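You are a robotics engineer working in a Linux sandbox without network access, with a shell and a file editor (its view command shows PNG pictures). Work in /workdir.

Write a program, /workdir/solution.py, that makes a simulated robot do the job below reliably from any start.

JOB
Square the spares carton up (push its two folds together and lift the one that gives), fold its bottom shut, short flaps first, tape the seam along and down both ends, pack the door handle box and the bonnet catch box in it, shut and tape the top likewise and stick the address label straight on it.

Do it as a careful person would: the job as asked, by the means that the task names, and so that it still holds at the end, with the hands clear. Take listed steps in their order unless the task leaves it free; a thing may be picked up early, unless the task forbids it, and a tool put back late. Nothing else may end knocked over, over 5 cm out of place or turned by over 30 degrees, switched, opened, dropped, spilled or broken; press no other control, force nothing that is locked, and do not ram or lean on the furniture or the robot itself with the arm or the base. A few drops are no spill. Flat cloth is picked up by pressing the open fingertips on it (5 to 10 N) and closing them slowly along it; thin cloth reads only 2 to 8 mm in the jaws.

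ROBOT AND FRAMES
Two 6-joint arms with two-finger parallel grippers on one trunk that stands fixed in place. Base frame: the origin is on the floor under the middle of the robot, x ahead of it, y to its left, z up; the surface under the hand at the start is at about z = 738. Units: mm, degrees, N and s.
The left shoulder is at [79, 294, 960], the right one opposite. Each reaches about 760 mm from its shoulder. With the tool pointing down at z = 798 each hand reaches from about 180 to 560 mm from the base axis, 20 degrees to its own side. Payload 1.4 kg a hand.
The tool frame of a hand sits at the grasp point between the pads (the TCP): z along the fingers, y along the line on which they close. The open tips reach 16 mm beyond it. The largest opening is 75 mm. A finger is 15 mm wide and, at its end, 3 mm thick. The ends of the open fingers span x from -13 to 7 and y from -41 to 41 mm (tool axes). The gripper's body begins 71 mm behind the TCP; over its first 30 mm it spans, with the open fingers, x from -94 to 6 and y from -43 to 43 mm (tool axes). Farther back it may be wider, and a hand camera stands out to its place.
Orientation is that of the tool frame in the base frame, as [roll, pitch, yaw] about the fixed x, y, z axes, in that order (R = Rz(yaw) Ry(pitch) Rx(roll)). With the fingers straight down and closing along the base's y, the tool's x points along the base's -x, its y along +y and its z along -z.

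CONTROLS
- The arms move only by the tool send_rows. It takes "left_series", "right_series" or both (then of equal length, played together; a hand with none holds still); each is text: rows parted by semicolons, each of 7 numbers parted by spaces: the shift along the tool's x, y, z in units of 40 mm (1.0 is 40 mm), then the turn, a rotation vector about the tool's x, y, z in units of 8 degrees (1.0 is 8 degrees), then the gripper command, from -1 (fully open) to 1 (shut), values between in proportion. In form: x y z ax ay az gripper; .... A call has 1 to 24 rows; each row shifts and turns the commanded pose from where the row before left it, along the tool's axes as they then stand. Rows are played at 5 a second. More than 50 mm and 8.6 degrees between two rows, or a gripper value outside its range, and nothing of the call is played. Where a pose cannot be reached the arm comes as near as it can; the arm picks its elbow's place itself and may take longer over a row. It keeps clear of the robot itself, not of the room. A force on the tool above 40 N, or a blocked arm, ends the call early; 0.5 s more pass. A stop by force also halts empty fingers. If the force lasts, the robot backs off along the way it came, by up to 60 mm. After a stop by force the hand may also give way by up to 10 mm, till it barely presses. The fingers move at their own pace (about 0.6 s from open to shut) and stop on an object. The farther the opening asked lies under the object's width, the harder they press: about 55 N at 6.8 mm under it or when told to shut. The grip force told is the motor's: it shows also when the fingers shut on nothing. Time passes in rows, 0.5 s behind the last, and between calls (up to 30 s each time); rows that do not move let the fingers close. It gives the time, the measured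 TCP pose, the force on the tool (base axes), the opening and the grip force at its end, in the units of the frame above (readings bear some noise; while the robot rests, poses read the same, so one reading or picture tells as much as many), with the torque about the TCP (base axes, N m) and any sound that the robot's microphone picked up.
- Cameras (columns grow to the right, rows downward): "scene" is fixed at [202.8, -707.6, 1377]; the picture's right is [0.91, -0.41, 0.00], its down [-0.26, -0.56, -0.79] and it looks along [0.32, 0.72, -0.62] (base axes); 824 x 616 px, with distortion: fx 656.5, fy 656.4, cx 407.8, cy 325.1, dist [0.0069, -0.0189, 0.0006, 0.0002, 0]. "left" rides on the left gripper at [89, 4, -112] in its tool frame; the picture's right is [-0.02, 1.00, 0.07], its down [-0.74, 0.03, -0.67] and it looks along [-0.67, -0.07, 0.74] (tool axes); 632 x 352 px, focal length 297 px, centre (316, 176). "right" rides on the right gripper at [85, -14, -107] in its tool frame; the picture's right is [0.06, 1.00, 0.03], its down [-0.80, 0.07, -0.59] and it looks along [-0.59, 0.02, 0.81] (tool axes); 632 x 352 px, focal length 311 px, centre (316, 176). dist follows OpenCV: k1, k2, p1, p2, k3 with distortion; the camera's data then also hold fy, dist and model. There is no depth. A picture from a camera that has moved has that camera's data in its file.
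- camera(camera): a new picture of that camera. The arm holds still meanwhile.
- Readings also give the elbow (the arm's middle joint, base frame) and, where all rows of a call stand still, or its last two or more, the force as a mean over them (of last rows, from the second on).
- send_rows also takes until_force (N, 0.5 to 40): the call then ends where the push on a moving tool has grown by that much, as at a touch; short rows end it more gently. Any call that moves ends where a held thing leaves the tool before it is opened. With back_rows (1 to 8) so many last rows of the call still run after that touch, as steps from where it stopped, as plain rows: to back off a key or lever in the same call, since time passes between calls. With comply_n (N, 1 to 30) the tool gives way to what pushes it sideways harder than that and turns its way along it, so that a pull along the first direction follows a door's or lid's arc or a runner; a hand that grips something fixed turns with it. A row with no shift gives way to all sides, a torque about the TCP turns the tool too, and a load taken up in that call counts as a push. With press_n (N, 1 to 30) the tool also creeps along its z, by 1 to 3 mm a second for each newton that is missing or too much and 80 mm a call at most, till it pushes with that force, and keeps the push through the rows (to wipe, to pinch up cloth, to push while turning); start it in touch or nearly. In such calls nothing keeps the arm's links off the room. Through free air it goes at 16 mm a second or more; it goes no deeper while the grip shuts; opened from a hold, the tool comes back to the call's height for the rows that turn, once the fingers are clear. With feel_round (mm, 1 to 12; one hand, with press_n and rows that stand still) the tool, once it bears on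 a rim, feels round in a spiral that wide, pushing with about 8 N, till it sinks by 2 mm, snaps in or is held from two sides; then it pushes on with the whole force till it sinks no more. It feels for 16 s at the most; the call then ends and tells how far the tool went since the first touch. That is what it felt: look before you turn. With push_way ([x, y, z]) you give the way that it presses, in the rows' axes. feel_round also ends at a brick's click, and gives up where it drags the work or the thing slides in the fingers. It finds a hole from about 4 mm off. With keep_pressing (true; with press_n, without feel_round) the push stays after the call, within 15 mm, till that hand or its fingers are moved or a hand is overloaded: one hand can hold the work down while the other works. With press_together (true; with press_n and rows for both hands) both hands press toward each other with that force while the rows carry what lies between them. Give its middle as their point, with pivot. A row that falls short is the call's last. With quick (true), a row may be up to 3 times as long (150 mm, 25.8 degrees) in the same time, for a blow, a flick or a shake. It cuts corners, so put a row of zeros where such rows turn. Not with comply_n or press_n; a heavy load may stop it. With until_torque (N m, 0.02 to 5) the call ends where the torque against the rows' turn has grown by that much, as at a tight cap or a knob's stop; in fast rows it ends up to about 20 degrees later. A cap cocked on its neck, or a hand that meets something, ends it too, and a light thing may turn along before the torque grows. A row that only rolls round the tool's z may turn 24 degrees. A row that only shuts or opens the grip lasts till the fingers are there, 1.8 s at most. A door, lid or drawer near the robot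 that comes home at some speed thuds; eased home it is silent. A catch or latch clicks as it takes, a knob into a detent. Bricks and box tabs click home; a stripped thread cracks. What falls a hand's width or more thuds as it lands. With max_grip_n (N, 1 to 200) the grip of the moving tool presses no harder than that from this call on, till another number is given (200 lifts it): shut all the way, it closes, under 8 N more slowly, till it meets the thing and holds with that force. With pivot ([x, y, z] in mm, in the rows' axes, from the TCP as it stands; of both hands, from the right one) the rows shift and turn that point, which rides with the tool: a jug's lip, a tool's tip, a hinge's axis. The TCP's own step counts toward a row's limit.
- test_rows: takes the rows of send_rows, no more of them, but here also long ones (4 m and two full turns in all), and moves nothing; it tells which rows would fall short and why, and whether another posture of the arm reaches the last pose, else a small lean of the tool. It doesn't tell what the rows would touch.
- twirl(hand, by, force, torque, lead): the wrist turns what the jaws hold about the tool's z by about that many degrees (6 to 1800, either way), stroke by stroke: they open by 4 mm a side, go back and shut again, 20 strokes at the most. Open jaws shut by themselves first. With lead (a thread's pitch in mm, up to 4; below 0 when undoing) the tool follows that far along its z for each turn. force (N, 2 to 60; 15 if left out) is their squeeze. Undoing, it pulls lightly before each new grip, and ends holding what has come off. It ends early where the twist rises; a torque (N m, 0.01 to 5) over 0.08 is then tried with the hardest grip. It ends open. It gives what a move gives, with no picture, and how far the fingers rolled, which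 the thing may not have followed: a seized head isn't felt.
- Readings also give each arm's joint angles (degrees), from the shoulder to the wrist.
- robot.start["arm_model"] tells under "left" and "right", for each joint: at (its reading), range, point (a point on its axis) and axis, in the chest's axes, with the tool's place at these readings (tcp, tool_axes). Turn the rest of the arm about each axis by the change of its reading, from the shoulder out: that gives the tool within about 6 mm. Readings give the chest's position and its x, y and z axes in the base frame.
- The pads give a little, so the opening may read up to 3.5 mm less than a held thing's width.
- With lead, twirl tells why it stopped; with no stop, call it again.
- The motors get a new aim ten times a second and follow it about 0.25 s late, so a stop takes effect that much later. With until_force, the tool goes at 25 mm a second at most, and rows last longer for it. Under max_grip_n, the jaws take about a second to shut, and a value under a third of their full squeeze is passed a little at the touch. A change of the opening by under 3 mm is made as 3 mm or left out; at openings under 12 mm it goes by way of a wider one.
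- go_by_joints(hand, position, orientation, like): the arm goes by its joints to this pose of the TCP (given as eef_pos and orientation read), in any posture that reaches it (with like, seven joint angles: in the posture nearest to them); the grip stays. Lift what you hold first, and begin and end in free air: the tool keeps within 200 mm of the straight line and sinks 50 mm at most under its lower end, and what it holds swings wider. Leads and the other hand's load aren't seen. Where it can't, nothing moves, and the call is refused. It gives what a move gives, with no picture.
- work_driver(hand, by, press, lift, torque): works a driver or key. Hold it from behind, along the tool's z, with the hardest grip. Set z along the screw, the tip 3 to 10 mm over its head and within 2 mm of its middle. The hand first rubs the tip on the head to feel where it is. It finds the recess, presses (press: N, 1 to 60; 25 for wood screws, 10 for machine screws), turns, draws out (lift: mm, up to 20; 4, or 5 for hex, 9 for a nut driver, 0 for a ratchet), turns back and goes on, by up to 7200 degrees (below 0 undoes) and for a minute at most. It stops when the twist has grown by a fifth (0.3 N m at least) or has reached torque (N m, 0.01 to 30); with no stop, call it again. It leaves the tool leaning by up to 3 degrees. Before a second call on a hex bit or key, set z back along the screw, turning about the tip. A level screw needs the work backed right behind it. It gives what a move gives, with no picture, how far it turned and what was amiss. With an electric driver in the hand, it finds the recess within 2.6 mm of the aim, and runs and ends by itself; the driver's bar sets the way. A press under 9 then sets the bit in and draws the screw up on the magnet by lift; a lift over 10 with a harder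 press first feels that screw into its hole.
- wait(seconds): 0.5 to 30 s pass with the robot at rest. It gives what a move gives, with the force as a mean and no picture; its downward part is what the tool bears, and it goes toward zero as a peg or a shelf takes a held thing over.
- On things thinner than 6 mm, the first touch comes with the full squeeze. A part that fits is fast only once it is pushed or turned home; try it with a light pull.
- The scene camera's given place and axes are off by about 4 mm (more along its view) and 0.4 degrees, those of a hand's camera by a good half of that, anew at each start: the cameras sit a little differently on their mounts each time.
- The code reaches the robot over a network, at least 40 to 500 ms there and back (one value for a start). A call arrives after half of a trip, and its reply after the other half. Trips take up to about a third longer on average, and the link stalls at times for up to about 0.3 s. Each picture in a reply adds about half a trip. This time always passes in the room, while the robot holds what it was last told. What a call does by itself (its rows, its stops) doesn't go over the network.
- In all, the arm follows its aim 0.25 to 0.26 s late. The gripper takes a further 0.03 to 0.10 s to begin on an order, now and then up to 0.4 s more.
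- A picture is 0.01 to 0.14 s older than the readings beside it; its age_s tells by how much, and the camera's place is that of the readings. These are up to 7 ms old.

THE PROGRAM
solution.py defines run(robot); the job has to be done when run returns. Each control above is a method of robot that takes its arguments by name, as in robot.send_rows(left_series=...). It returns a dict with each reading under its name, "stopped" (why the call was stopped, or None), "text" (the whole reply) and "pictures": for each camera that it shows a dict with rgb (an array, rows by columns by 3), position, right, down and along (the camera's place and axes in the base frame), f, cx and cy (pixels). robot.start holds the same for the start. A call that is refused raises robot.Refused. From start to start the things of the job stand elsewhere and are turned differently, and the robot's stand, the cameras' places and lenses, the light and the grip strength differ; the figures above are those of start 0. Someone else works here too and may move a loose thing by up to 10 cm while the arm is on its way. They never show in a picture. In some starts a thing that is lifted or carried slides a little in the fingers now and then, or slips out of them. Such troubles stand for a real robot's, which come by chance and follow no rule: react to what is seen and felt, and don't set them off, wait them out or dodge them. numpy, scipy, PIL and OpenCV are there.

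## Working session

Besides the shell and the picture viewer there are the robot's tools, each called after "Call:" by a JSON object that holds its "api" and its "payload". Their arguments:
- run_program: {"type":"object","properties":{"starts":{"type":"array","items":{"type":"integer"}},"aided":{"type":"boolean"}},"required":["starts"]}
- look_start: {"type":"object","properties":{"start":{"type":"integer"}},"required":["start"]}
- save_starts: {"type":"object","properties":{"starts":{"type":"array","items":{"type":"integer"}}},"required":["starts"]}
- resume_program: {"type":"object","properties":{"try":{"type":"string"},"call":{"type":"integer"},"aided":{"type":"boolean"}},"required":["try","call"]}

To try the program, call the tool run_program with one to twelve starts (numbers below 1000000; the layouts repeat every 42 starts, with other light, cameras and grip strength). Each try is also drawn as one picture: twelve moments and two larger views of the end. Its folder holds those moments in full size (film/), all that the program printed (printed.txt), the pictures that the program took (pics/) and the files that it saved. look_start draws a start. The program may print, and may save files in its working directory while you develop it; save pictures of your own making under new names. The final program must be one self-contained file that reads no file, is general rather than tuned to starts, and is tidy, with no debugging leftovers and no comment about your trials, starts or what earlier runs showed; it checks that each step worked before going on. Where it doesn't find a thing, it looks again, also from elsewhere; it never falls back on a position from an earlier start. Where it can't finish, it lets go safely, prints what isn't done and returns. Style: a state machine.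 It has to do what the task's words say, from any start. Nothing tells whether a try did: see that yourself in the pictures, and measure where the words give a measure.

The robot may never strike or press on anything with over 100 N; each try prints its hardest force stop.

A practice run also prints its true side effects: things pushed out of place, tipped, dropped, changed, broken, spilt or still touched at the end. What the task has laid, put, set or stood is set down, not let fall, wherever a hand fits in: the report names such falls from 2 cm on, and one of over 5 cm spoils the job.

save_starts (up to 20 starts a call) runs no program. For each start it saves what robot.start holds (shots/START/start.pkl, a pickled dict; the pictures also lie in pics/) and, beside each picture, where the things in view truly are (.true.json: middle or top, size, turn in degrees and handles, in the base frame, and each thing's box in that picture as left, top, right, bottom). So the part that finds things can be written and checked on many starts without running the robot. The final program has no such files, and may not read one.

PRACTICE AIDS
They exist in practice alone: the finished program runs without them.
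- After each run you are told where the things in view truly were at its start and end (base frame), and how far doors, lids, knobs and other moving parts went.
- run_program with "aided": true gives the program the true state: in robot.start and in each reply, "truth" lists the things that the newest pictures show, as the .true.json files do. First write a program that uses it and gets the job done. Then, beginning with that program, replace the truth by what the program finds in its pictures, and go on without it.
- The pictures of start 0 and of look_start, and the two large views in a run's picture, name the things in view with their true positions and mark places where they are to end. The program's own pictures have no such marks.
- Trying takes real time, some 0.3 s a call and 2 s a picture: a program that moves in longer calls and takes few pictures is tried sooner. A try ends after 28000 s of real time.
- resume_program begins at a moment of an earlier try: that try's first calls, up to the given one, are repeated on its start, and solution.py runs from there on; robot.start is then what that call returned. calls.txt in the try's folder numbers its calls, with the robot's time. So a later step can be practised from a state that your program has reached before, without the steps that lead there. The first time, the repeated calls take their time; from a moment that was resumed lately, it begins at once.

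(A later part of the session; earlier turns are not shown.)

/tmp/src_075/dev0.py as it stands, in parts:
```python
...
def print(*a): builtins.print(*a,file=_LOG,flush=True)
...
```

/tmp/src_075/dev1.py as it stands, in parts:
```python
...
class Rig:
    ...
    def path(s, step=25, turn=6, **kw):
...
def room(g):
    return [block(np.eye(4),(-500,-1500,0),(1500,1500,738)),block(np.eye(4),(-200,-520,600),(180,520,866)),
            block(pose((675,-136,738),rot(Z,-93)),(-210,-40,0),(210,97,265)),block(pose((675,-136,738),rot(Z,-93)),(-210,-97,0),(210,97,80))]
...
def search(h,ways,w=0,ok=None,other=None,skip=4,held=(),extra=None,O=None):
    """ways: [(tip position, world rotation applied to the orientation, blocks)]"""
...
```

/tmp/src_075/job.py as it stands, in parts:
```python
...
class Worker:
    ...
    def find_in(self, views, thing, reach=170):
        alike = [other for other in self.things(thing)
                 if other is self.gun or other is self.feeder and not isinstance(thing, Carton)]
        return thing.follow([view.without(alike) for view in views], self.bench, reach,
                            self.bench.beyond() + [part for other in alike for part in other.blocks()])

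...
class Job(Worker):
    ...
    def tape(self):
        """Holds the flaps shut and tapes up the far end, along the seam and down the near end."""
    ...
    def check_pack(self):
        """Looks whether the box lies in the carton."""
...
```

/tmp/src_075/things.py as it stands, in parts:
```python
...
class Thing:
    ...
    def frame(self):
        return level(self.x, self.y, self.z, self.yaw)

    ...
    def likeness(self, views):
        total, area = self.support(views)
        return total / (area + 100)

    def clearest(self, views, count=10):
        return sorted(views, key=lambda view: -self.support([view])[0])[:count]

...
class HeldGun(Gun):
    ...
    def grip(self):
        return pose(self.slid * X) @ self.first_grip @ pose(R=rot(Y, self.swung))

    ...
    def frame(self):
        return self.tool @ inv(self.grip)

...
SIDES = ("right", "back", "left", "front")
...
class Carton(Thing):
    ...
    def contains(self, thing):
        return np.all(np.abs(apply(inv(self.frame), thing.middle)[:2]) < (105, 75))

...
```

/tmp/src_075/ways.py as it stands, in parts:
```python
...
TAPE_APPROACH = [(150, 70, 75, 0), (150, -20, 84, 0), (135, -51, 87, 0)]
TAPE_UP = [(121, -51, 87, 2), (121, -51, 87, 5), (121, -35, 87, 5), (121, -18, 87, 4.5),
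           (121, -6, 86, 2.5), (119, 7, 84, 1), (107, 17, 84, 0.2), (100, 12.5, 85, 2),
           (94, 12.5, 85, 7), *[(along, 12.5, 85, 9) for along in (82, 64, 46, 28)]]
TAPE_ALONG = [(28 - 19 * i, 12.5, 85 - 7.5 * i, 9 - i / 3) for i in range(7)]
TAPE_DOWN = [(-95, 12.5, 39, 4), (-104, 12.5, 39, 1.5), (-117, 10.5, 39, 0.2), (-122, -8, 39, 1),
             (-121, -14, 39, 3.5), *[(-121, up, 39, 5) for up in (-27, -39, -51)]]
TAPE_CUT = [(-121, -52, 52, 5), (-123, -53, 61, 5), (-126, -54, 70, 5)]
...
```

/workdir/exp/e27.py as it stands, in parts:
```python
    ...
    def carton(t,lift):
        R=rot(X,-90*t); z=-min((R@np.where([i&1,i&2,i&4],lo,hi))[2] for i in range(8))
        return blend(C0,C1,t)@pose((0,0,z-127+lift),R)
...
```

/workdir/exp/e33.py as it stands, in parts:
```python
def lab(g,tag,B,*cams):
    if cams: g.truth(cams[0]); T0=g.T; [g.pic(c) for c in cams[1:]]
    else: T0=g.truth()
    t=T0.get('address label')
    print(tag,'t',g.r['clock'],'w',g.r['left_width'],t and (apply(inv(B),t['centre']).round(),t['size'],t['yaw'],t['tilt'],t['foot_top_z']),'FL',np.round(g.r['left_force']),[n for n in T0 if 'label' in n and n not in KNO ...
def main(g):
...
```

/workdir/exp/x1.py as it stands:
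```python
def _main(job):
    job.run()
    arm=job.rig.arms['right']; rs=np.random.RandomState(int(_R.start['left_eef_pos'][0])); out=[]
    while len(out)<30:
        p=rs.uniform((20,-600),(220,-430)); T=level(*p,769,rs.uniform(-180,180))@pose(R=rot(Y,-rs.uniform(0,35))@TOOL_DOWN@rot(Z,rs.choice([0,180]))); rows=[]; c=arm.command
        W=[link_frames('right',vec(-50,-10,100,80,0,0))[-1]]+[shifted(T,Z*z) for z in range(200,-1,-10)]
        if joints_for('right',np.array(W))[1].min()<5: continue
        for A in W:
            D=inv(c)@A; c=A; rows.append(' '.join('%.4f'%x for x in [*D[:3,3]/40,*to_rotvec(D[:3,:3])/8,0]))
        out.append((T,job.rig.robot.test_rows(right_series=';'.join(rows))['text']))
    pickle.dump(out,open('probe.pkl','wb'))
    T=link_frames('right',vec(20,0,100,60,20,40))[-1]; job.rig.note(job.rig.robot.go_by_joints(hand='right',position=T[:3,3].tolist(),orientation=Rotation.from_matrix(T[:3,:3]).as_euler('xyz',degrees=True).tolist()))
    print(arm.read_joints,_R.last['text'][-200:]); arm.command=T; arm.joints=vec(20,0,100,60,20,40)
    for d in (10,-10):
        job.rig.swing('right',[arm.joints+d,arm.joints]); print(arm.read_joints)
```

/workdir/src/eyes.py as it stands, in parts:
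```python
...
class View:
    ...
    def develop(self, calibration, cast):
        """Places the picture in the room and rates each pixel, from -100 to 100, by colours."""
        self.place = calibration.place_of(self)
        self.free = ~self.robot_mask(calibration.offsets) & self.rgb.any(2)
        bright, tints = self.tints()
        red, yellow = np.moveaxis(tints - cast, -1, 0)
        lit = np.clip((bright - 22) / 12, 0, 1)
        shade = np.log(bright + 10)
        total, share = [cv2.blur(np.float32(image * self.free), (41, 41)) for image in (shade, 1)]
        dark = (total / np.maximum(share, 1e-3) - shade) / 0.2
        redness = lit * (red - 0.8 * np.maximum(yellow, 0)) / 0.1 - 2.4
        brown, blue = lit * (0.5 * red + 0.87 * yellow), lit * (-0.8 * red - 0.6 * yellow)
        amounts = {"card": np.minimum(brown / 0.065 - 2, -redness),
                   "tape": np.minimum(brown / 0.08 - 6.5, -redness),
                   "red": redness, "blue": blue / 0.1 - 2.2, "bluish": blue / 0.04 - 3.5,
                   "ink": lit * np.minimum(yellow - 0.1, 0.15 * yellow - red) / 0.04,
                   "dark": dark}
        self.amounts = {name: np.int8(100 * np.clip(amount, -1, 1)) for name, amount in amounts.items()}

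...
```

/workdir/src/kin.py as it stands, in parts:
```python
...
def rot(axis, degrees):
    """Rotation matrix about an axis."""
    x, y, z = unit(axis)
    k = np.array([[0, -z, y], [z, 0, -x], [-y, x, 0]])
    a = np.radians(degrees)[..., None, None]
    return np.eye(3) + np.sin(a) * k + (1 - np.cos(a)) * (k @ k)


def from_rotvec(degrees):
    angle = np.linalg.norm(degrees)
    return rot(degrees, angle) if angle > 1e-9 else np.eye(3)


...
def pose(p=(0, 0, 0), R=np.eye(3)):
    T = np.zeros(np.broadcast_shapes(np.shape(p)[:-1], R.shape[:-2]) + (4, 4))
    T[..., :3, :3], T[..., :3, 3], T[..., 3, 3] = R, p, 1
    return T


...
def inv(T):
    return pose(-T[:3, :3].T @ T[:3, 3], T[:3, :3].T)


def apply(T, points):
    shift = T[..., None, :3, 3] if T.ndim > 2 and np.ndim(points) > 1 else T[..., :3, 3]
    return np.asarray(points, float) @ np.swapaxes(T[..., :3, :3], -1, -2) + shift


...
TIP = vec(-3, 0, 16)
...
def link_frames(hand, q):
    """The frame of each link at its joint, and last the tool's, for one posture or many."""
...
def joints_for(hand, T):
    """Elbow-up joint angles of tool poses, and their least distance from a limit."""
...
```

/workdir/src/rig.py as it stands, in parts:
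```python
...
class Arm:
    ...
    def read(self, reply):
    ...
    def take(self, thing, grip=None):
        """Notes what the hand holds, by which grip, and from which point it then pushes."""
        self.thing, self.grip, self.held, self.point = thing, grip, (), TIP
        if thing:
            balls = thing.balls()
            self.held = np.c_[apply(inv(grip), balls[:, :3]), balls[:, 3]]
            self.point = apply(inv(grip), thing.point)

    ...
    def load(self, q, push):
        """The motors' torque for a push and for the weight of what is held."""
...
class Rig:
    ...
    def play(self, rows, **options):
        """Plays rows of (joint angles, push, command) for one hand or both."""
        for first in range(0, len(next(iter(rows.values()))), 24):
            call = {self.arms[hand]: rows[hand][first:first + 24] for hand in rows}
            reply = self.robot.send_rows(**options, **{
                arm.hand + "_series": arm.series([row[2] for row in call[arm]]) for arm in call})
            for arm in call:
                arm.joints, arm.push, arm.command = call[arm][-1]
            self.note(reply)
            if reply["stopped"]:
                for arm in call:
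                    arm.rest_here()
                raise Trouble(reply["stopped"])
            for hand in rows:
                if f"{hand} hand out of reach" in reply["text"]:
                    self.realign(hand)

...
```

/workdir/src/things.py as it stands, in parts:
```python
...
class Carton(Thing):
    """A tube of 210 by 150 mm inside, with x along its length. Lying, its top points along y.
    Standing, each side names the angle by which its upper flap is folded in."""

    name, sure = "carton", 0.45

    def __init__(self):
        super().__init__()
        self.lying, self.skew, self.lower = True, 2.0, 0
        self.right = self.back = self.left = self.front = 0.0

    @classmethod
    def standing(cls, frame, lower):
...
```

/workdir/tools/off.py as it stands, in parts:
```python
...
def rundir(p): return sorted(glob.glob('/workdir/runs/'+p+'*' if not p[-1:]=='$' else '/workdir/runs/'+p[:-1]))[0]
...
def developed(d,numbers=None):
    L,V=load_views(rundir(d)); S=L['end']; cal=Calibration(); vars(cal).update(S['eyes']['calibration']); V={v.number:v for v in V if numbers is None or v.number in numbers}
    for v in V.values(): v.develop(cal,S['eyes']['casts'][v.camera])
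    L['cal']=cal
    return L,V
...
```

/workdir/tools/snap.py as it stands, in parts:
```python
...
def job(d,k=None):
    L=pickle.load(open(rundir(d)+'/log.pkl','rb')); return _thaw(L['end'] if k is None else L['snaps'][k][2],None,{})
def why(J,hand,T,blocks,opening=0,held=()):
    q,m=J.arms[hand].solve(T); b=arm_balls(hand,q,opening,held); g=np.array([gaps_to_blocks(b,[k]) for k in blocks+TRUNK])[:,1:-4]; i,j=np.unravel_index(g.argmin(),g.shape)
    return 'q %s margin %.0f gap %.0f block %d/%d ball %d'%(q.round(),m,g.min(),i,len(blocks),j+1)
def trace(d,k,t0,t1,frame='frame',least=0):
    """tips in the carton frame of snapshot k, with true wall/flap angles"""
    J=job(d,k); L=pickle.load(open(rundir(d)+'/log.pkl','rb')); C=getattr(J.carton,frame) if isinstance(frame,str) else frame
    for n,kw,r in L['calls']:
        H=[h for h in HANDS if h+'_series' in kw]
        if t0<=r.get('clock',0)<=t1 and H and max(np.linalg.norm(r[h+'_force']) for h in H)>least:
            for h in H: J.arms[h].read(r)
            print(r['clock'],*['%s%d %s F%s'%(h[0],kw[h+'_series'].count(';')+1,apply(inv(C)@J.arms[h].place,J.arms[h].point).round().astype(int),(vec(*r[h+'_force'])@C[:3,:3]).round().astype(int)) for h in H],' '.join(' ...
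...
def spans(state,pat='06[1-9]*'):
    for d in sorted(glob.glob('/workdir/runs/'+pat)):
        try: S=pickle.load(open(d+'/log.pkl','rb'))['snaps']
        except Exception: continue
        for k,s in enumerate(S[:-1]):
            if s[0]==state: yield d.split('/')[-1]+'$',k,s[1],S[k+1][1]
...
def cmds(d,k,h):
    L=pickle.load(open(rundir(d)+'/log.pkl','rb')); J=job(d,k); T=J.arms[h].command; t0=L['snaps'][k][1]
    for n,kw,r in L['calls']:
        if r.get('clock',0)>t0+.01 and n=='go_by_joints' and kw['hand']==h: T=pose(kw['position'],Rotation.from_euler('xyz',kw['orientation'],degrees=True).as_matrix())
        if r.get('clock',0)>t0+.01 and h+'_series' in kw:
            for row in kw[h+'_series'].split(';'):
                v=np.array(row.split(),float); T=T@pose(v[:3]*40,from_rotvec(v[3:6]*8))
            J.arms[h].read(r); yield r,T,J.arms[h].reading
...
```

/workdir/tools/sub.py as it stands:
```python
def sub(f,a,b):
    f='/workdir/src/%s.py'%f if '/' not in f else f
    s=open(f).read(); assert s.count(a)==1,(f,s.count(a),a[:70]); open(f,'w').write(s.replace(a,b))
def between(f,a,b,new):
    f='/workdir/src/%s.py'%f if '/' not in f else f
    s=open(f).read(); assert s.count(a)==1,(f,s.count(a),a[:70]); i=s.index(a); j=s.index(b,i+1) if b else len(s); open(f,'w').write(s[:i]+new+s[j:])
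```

```bash
cd /workdir && cat > /tmp/e.py <<'EOF'
exec(open('/workdir/tools/sub.py').read())
sub('eyes','redness = lit * (red - 0.8 * np.maximum(yellow, 0)) / 0.1 - 2.4','redness = lit * (red - 0.8 * np.maximum(yellow, 0)) / 0.1 - np.interp(bright, (45, 75), (4.4, 2.4))')
sub('things','name, sure = "carton", 0.45','name, sure = "carton", 0.2')
EOF
python3 /tmp/e.py; cat > /tmp/t.py <<'EOF'
exec(open('/workdir/tools/snap.py').read())
import re
for d in sorted(glob.glob('runs/07[235]_*')):
    if not os.path.exists(d+'/log.pkl'): continue
    T=open(d+'/out.txt').read(); m=re.findall(r'(\d+) check_pack.*\n(?:  !.*\n)*  see carton #(\d+)',T); n=d[5:]+'$'
    if len(m)<2: continue
    k,p=map(int,m[1]); J=job(n,k); V=list(developed(n,[p-2,p-1,p])[1].values()); c=J.carton; F=c.frame
    ok=J.find_in(V,c); print(d[5:],ok,(c.frame-F)[:2,3],[round(float(c.likeness([v])),2) for v in V],round(c.likeness(c.clearest(V,2)),2),[int(getattr(c,s)) for s in SIDES],end=' ')
    for v in V[:2]:
        b=copy.copy(J.waiting[0]); print(J.find_in([v],b),c.contains(b),round(b.likeness([v]),2),end='; ')
    print()
EOF
python3 /tmp/t.py
```

```text
072_start15 True [1.2 2.1] [0.54, 0.86, 0.91] 0.88 [0, 3, 0, -3] True True 0.44; False True -0.15; 
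072_start22 True [-0.4 -2.1] [0.47, 0.56, 0.8] 0.51 [3, 3, 0, 0] True True 0.35; True True 0.25; 
073_start33 True [0.2 0.8] [0.63, 0.69, 0.58] 0.67 [0, 0, 0, 0] True True 0.34; True True 0.15; 
073_start36 True [3.6 0.4] [0.59, 0.6, 0.64] 0.6 [-3, 0, 0, -3] True True 0.28; True True 0.21; 
073_start38 True [ 0.7 -0.3] [0.51, 0.68, 0.85] 0.6 [6, 3, 0, 0] True True 0.3; False True -0.14; 
073_start6 True [1.2 2. ] [0.51, 0.69, 0.93] 0.66 [0, 0, 0, 0] True True 0.32; False True 0.0; 
075_start11 True [-0.5 -1.4] [0.36, 0.37, -0.38] 0.37 [0, 0, 0, 0] True True 0.37; True True 0.4; 
075_start14 True [-0.4  0.1] [0.62, 0.66, 0.93] 0.63 [0, 3, 0, 0] True True 0.31; False True -0.0; 
075_start17 True [0.9 1.1] [0.63, 0.67, 0.52] 0.65 [0, 0, 0, 0] True True 0.34; True True 0.22; 
075_start18 True [-0.5  0.9] [0.57, 0.54, 0.77] 0.55 [0, -3, 0, 0] True True 0.38; True True 0.37; 
075_start19 True [-0.7 -0. ] [0.54, 0.53, 0.86] 0.54 [0, 0, 0, 0] True True 0.38; True True 0.24; 
075_start20 True [-0.9 -0.4] [0.61, 0.58, 0.47] 0.6 [3, 0, 0, -3] True True 0.35; True True 0.35; 
075_start7 True [1.4 0.2] [0.58, 0.6, 0.65] 0.62 [3, 6, 0, -3] True True 0.28; True True 0.24; 
075_start8 True [ 0.7 -0.3] [0.5, 0.59, 0.8] 0.55 [-6, -3, -3, -3] True True 0.34; True True 0.16; 
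```

```bash
cd /workdir && sed -n '/^8 tape/,/^10 check/p;/^29 make/,/^35 /p' runs/075_start8/out.txt | cut -c1-170; cat > /tmp/t.py <<'EOF'
exec(open('/workdir/tools/snap.py').read())
trace('075_start8$',8,775,826,'top')
J=job('075_start8$',30)
trace('075_start8$',30,1960,1990,J.feeder.frame@pose(J.feeder.label_end))
EOF
python3 /tmp/t.py
```

```text
8 tape t742 cpu89
  see carton #77 (414 -105 -44) err [ 1 -4  1] -1.0 skew 90/87 rblf 90/89 54/53 93/89 57/53 0.77
  sight #78 slid 10 swung 3.7 support 262
  ! 790.4 heard: rip
  ! 791.8 heard: rip
  ! 798.5 heard: rip
tape: the right hand has strayed from its way
9 recover t805 cpu95
  ! 821.6 heard: snap
  see carton #81 (410 -101 -44) err [ 0 -1  1] -0.6 skew 86/87 rblf 90/90 87/90 90/90 84/90 0.97
  see carton #81 (437 -64 -41) err [ 27  37 -48] 2.8 skew 93/87 rblf 0/90 0/90 0/90 0/90 0.65
10 check_tape t854 cpu101
29 make_way t1945 cpu224
  see addres #150 (534 171 -70) err [-1 -3  0] -0.7  0.63
30 peel t1952 cpu225
  see addres #151 (534 172 -71) err [ 0 -3  0] -0.8  0.63
peel: stopped in row 15 (left hand): the force on the tool passed its limit at 40 N (the readings are from after the stop); the commanded pose is now the measured one
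31 recover t1971 cpu226
  see carton #154 (410 -101 -45) err [-3  0  3] -0.1 skew 92/92 rblf 114/90 108/90 114/90 114/90 0.93
  see carton #154 (450 -71 -45) err [37 30 26] 0.3 skew 86/92 rblf 0/90 0/90 0/90 0/90 0.54
32 make_way t1995 cpu231
  see addres #155 (535 172 -70) err [ 0 -3  0] -0.6  0.62
33 peel t2002 cpu233
  see addres #156 (534 172 -70) err [ 0 -3  0] -0.7  0.62
34 label t2031 cpu233
35 check_label t2078 cpu234
777.4 l24 [-74   1   2] F[-1  1 13] lb90 fb90 bb89 rb90  
779.1 l5 [-76  -1  -1] F[-4  0 22] lb90 fb90 bb90 rb90  
782.8 r14 [155 -13 -17] F[ 1  2 -2] lb90 fb90 bb90 rb90  
784.5 r5 [140 -16 -52] F[ 0  1 -5] lb90 fb90 bb90 rb90  
786.7 r7 [116 -17 -53] F[ 2  1 -3] lb90 fb90 bb90 rb90  
789.1 r8 [112 -17 -52] F[ 4  0 -4] lb90 fb90 bb90 rb90  
790.4 r3 [112 -21 -39] F[ 4  0 -5] lb90 fb90 bb90 rb90 rip 
791.8 r3 [113 -19 -19] F[ 5  0 -3] lb90 fb90 bb90 rb90 rip 
793.7 r6 [115 -13  -5] F[ 4  1 -5] lb90 fb90 bb90 rb90  
795.5 r5 [113 -10   9] F[ 0  0 -5] lb90 fb90 bb90 rb90  
796.9 r3 [109 -15  18] F[ 0  0 -6] lb90 fb90 bb90 rb90  
798.5 r4 [105 -17  14] F[ 0  0 -2] lb90 fb90 bb90 rb90 rip 
800.7 r7 [112 -45 -16] F[ 2 -1 -4] lb90 fb90 bb90 rb90  
802.4 r5 [111 -49 -20] F[ 3  0 -3] lb90 fb90 bb90 rb90  
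804.0 r4 [107 -46 -19] F[ 7  1 -3] lb90 fb90 bb90 rb90  
807.2 r6 [115 -39 -15] F[ 2  1 -3] lb90 fb90 bb90 rb90  
809.3 l7 [-69  -1   7] F[-1  0  0] lb90 fb90 bb90 rb90  
811.5 l7 [-113    0   61] F[0 0 0] lb90 fb90 bb90 rb90  
814.6 r7 [111 -41  59] F[-1 -1 -6] lb90 fb90 bb90 rb90  
821.6 r24 [251 -49  57] F[ 0  0 -4] lb90 fb90 bb90 rb90 snap 
824.3 r10 [ 423 -184  -72] F[-1 -1 -4] lb90 fb90 bb90 rb90  
1960.5 l1 [-57  30 150] F[0 0 0] lt90 ft90 lw88 bt90 rt90  
1963.8 l1 [-57  29 149] F[ 1 -1  1] lt90 ft90 lw88 bt90 rt90  
1965.0 l1 [-56  29 149] F[1 1 1] lt90 ft90 lw88 bt90 rt90  
1965.9 r1 [ 351 -376  265] F[0 0 0] lt90 ft90 lw88 bt90 rt90  
1969.7 l24 [-3 -9  0] F[-1 -1  0] lw88 lt90 ft90 bt90 rt90  
1971.8 r1 [ 352 -376  265] F[ 1  0 -1] lw88 lt90 ft90 bt90 rt90  
1972.8 l1 [-3 -9  1] F[0 1 0] lw88 lt90 ft90 bt90 rt90  
1975.1 l8 [-2 -9 70] F[0 0 0] lt90 lw88 ft90 bt90 rt90  
1979.1 l11 [ 131 -139  168] F[0 0 0] lt90 ft90 bt90 lw88 rt90  
1980.4 l1 [ 132 -139  168] F[-1  0  0] lt90 ft90 bt90 lw88 rt90  
1985.7 r14 [ 235 -210  172] F[1 0 1] lt90 bt90 ft90 rt90 lw88  
```

```bash
cd /workdir && cat > tools/tapes.py <<'EOF'
"""python3 tools/tapes.py PATTERN: roller's place less its station, over all tapings"""
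exec(open('/workdir/tools/snap.py').read())
import re
P=TAPE_APPROACH[1:]+TAPE_UP+TAPE_ALONG+TAPE_DOWN+TAPE_CUT; ALL=[]; RIP=[]
for d,k,t0,t1 in spans('tape',sys.argv[1]):
    T=open(rundir(d)+'/out.txt').read(); m=re.search(r'\n%d tape.*?swung (\S+)'%k,T,re.S); L=pickle.load(open(rundir(d)+'/log.pkl','rb'))
    if not m or L['snaps'][k+1][0]!='check_tape': continue
    J=job(d,k); C=job(d,k+1).carton.top; a=J.arms['right']; a.take(J.gun,a.grip@pose(R=rot(Y,float(m[1])))); R=[]; on=False; H=[]
    for n,kw,r in L['calls']:
        if not t0<r.get('clock',0)<t1: continue
        if n=='send_rows' and 'left_series' in kw and r['left_force'][2]>12: on=True
        if on and 'right_series' in kw and len(R)<len(P):
            a.read(r); R.append(apply(inv(C)@a.place,a.point)-(P[len(R)][0],0,P[len(R)][1])); H.append(r.get('heard') or '')
    ALL.append(R); RIP.append(H); print(d,k,'wall %.0f'%R[4][0],'near %.0f'%R[-5][0],''.join('S' if 'snap' in h else 'r' if h else '.' for h in H))
A=np.array(ALL)
for i,p in enumerate(P): print(i,np.round(p,1),*['%s %4.0f %4.0f %4.0f |'%(n,*np.percentile(A[:,i,c],(0,50,100))) for c,n in enumerate('xyz')],'x-wall',np.percentile(A[:,i,0]-A[:,4,0],(0,50,100)).round())
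EOF
python3 tools/tapes.py '075*'
```

```text
075_start11$ 9 wall -5 near 2 ....rr....r.rrr.rrrrrrr....r.rS..
075_start14$ 10 wall -5 near 3 ...r.r....r.rrr.rrrrrrr...rr.rS..
075_start14$ 23 wall -7 near 3 ..rSrr....r.rrr.rrrrrrr...rr.rS..
075_start17$ 9 wall -5 near 3 ....rrr...r.rrr.rrrrrrr....r.rS..
075_start17$ 24 wall -5 near 5 ...rrr.r....rrr.rrrrrrr...rr.rS..
075_start18$ 10 wall -6 near 5 ....rr....r.rrr.rrrrrrr...rrr.S..
075_start18$ 26 wall -6 near 3 ...rSr....r.rrr.rrrrrrr....rr.S..
075_start19$ 11 wall -4 near 6 ...rrr....r.rrr.r.rrrrr....r.rS..
075_start19$ 24 wall -5 near 4 ..rSrr....r.rrr.rrrrrrr.....S.S..
075_start20$ 9 wall -6 near 4 ...rr.....r.rrr.rrrrrrr....r.rS..
075_start20$ 21 wall -6 near 4 ..r.rr....r.rrr.rrrrrrr...rr.rS..
075_start7$ 9 wall -5 near 4 ....rr....r.rr..rrrrrrr....r.rS..
075_start7$ 22 wall -7 near 3 ...Sr.....r.r.r.rrrrrr.....r.rS..
075_start8$ 13 wall -11 near 0 ....rr....r..rr.rrrrrr...rrr.rS..
075_start8$ 27 wall -11 near -1 ..r.Sr....r.rrrrrrrrrr....rr.rS..
0 [150 -20  84   0] x   -6   -1    1 | y   -3   -1    1 | z    3    4    6 | x-wall [-1.  5.  9.]
1 [135 -51  87   0] x   -3   -0    1 | y   -1   -0    2 | z   -3    1    2 | x-wall [ 2.  5. 11.]
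2 [121 -51  87   2] x   -7   -2   -0 | y   -5   -2    1 | z   -7   -3   -2 | x-wall [3. 4. 4.]
3 [121 -51  87   5] x  -11   -6   -4 | y   -4   -1    0 | z   -3   -2   -0 | x-wall [-0. -0.  1.]
4 [121 -35  87   5] x  -11   -6   -4 | y   -4   -3   -1 | z   -7   -5   -4 | x-wall [0. 0. 0.]
5 [121.  -18.   87.    4.5] x  -11   -5   -3 | y   -4   -2   -1 | z   -5   -2   -0 | x-wall [0. 1. 1.]
6 [121.   -6.   86.    2.5] x   -9   -3   -1 | y   -1    0    2 | z   -2    0    1 | x-wall [2. 3. 3.]
7 [119   7  84   1] x  -11   -8   -4 | y    1    4    5 | z   -1    2    5 | x-wall [-5. -2.  1.]
8 [107.   17.   84.    0.2] x   -2    0    4 | y   -3   -1    1 | z   -2   -0    2 | x-wall [ 3.  6. 11.]
9 [100.   12.5  85.    2. ] x   -3    0    3 | y   -7   -4    0 | z   -4   -1    2 | x-wall [3. 7. 9.]
10 [94.  12.5 85.   7. ] x    2    4    7 | y   -5   -2   -1 | z   -6   -3   -0 | x-wall [ 7. 12. 15.]
11 [82.  12.5 85.   9. ] x   10   13   18 | y   -6   -3   -2 | z   -7   -3   -1 | x-wall [16. 21. 24.]
12 [64.  12.5 85.   9. ] x   -4    5   29 | y   -5   -2   -0 | z   -6   -3    0 | x-wall [ 2. 11. 40.]
13 [46.  12.5 85.   9. ] x  -16   -1    2 | y   -5   -4   -3 | z   -6   -2    0 | x-wall [-5.  5. 10.]
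14 [28.  12.5 85.   9. ] x   -7   -1    2 | y   -6   -4   -3 | z   -6   -2    1 | x-wall [2. 5. 9.]
15 [28.  12.5 85.   9. ] x  -10   -6    0 | y  -11   -7   -3 | z   -5   -2    2 | x-wall [-5. -0.  5.]
16 [ 9.  12.5 77.5  8.7] x  -12  -10   -7 | y   -9   -7   -5 | z   -5   -2    2 | x-wall [-7. -4.  3.]
17 [-10.   12.5  70.    8.3] x   -7   -5   -1 | y   -7   -5   -3 | z   -5   -3    1 | x-wall [-3.  1.  8.]
18 [-29.   12.5  62.5   8. ] x   -9   -5   -0 | y   -6   -4   -2 | z   -5   -3    1 | x-wall [-4.  1.  7.]
19 [-48.   12.5  55.    7.7] x   -8   -3    0 | y   -6   -4   -2 | z   -5   -3    2 | x-wall [-1.  2.  8.]
20 [-67.   12.5  47.5   7.3] x   -7   -4    1 | y   -3   -2   -1 | z   -4   -2    2 | x-wall [-1.  4.  7.]
21 [-86.   12.5  40.    7. ] x   -6   -4   -2 | y   -2   -1    1 | z   -5   -2    2 | x-wall [-1.  2.  7.]
22 [-95.   12.5  39.    4. ] x   -6   -3   -0 | y   -2   -0    3 | z   -4   -1    3 | x-wall [-1.  2.  9.]
23 [-104.    12.5   39.     1.5] x  -12   -7   -4 | y   -1    2    4 | z   -6   -2    4 | x-wall [-8. -1.  7.]
24 [-117.    10.5   39.     0.2] x  -11   -7   -3 | y    1    2    3 | z   -5   -1    3 | x-wall [-5.  0.  5.]
25 [-122   -8   39    1] x   -0    3    6 | y   -3   -1    2 | z    6    9   11 | x-wall [ 5.  9. 12.]
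26 [-121.   -14.    39.     3.5] x   -1    3    5 | y   -5   -3    2 | z    0    4   18 | x-wall [ 6.  9. 10.]
27 [-121  -27   39    5] x   -1    4    8 | y   -6   -2    5 | z    1    5   30 | x-wall [ 7. 10. 13.]
28 [-121  -39   39    5] x   -1    3    6 | y  -11   -2   -1 | z  -18    3    6 | x-wall [ 7. 10. 12.]
29 [-121  -51   39    5] x   -2    3    7 | y   -8   -2   -0 | z  -12    3    6 | x-wall [ 7.  9. 12.]
30 [-121  -52   52    5] x   -1    3    6 | y   -5   -0    2 | z   -5    3    5 | x-wall [ 7.  9. 11.]
31 [-123  -53   61    5] x   -3    1    4 | y   -1    0    3 | z    2    5    8 | x-wall [6. 7. 9.]
32 [-126  -54   70    5] x   -3    1    3 | y    3    7   12 | z    8   12   17 | x-wall [ 3.  7. 11.]
```

```bash
cd /workdir && cat > /tmp/t.py <<'EOF'
exec(open('/workdir/tools/snap.py').read())
d='075_start8$'; J=job(d,30); L=pickle.load(open(rundir(d)+'/log.pkl','rb')); F=J.feeder.frame@pose(J.feeder.label_end)
last=None
for r,T,R in cmds(d,30,'left'):
    if r['clock']>1969: break
    last=T
kw=[c[1] for c in L['calls'] if c[2].get('clock')==r['clock']][0]; T=last; print(job(d,31).label_hold, r['text'][:400])
for row in kw['left_series'].split(';'):
    v=np.array(row.split(),float); T=T@pose(v[:3]*40,from_rotvec(v[3:6]*8)); q=joints_for('left',T)[0]+J.arms['left'].offsets; P=link_frames('left',q)[-1]
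    print(apply(inv(F)@P,TIP).round(),why(J,'left',P,J.room(),32))
print(r['left_joint angles'],joints_for('left',R)[0], J.arms['left'].offsets)
EOF
python3 /tmp/t.py
```

```text
(-1, 18, -20) clock: 1969.7
left_eef_pos: [446.7, 154.2, 818.9]
left_orientation: [-153.9, 34.4, -163.0]
left_force: [-1.4, 0.9, 0.5]
left_moment: [0.06, 0.02, -0.02]
left_width: 31.9
left_grasp_force: 0.0
left_joint angles: [15.7, 20.3, 0.0, 130.9, -13.1, 84.5, 26.7]
left_elbow: [166.9, 270.0, 1208.1]
right_eef_pos: [230.8, -311.7, 1090.8]
right_orientation: [-178.1, 34.7, 179.6]
right_force: [0.2, -0.5, -1.0]
[-45.  26. 139.] q [  5.  10. 119.  23. -35. -98.] margin 20 gap 49 block 1/21 ball 8
[-39.  22. 125.] q [  3.  11. 120.  20. -33. -92.] margin 26 gap 58 block 1/21 ball 5
[-32.  18. 110.] q [  1.  12. 121.  16. -30. -86.] margin 32 gap 63 block 1/21 ball 5
[-26.  15.  96.] q [ -1.  13. 122.  13. -28. -80.] margin 38 gap 69 block 1/21 ball 5
[-21.  12.  82.] q [ -3.  14. 123.  10. -25. -74.] margin 44 gap 75 block 1/21 ball 5
[-17.   8.  68.] q [ -5.  15. 124.   7. -22. -68.] margin 50 gap 79 block 1/21 ball 3
[-13.   5.  55.] q [ -7.  16. 125.   4. -20. -63.] margin 50 gap 69 block 18/21 ball 27
[-9.  3. 43.] q [ -9.  17. 127.   1. -17. -57.] margin 48 gap 60 block 18/21 ball 27
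[-6. -0. 31.] q [-10.  18. 128.  -3. -14. -51.] margin 47 gap 52 block 18/21 ball 27
[-4. -2. 20.] q [-12.  19. 129.  -6. -12. -45.] margin 46 gap 45 block 18/21 ball 27
[-1. -4. 10.] q [-14.  20. 130.  -9.  -9. -39.] margin 45 gap 39 block 18/21 ball 27
[ 0. -6.  0.] q [-16.  21. 131. -12.  -7. -33.] margin 44 gap 34 block 18/21 ball 27
[ 2. -8. -8.] q [-18.  22. 132. -15.  -4. -28.] margin 43 gap 31 block 18/21 ball 27
[  3.  -9. -15.] q [-20.  23. 133. -19.  -1. -22.] margin 42 gap 29 block 18/21 ball 27
[  4. -11. -21.] q [-22.  24. 134. -22.   1. -16.] margin 41 gap 29 block 18/21 ball 27
[  5. -12. -26.] q [-24.  25. 136. -25.   4. -10.] margin 39 gap 30 block 18/21 ball 27
[  6. -14. -30.] q [-26.  26. 137. -28.   7.  -4.] margin 38 gap 32 block 18/21 ball 27
[  6. -15. -33.] q [-28.  27. 138. -31.   9.   2.] margin 37 gap 35 block 18/21 ball 27
[  7. -12. -34.] q [-29.  28. 138. -35.  12.   7.] margin 37 gap 34 block 18/21 ball 27
[  7.  -9. -34.] q [-30.  30. 139. -38.  14.  12.] margin 36 gap 34 block 18/21 ball 27
[  7.  -7. -33.] q [-31.  31. 140. -41.  16.  17.] margin 35 gap 35 block 0/21 ball 19
[  7.  -5. -32.] q [-32.  32. 140. -45.  18.  22.] margin 35 gap 36 block 0/21 ball 19
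[  7.  -3. -30.] q [-34.  33. 141. -48.  21.  27.] margin 34 gap 38 block 7/21 ball 14
[  7.  -2. -27.] q [-35.  35. 142. -51.  23.  32.] margin 33 gap 33 block 7/21 ball 20
[15.7, 20.3, 0.0, 130.9, -13.1, 84.5, 26.7] [-15.7  20.3 130.8 -13.   -5.5 -26.6] [-1.3 -0.5  0.1  1.3 -0.3 -1.7]
```

```bash
cd /workdir && ls && wc -l src/*.py
```

```text
b.sh
c.sh
exp
f.sh
mk.py
mm.sh
o.sh
p.sh
pics
runs
s.py
shots
solution.py
src
start0
tools
v
z.sh
    90 src/dev0.py
   170 src/dev1.py
   284 src/eyes.py
    52 src/hooks.py
    63 src/hooks2.py
   923 src/job.py
   223 src/kin.py
   144 src/kin0.py
   181 src/kin_old.py
   362 src/rig.py
   514 src/things.py
   285 src/ways.py
  3291 total
```

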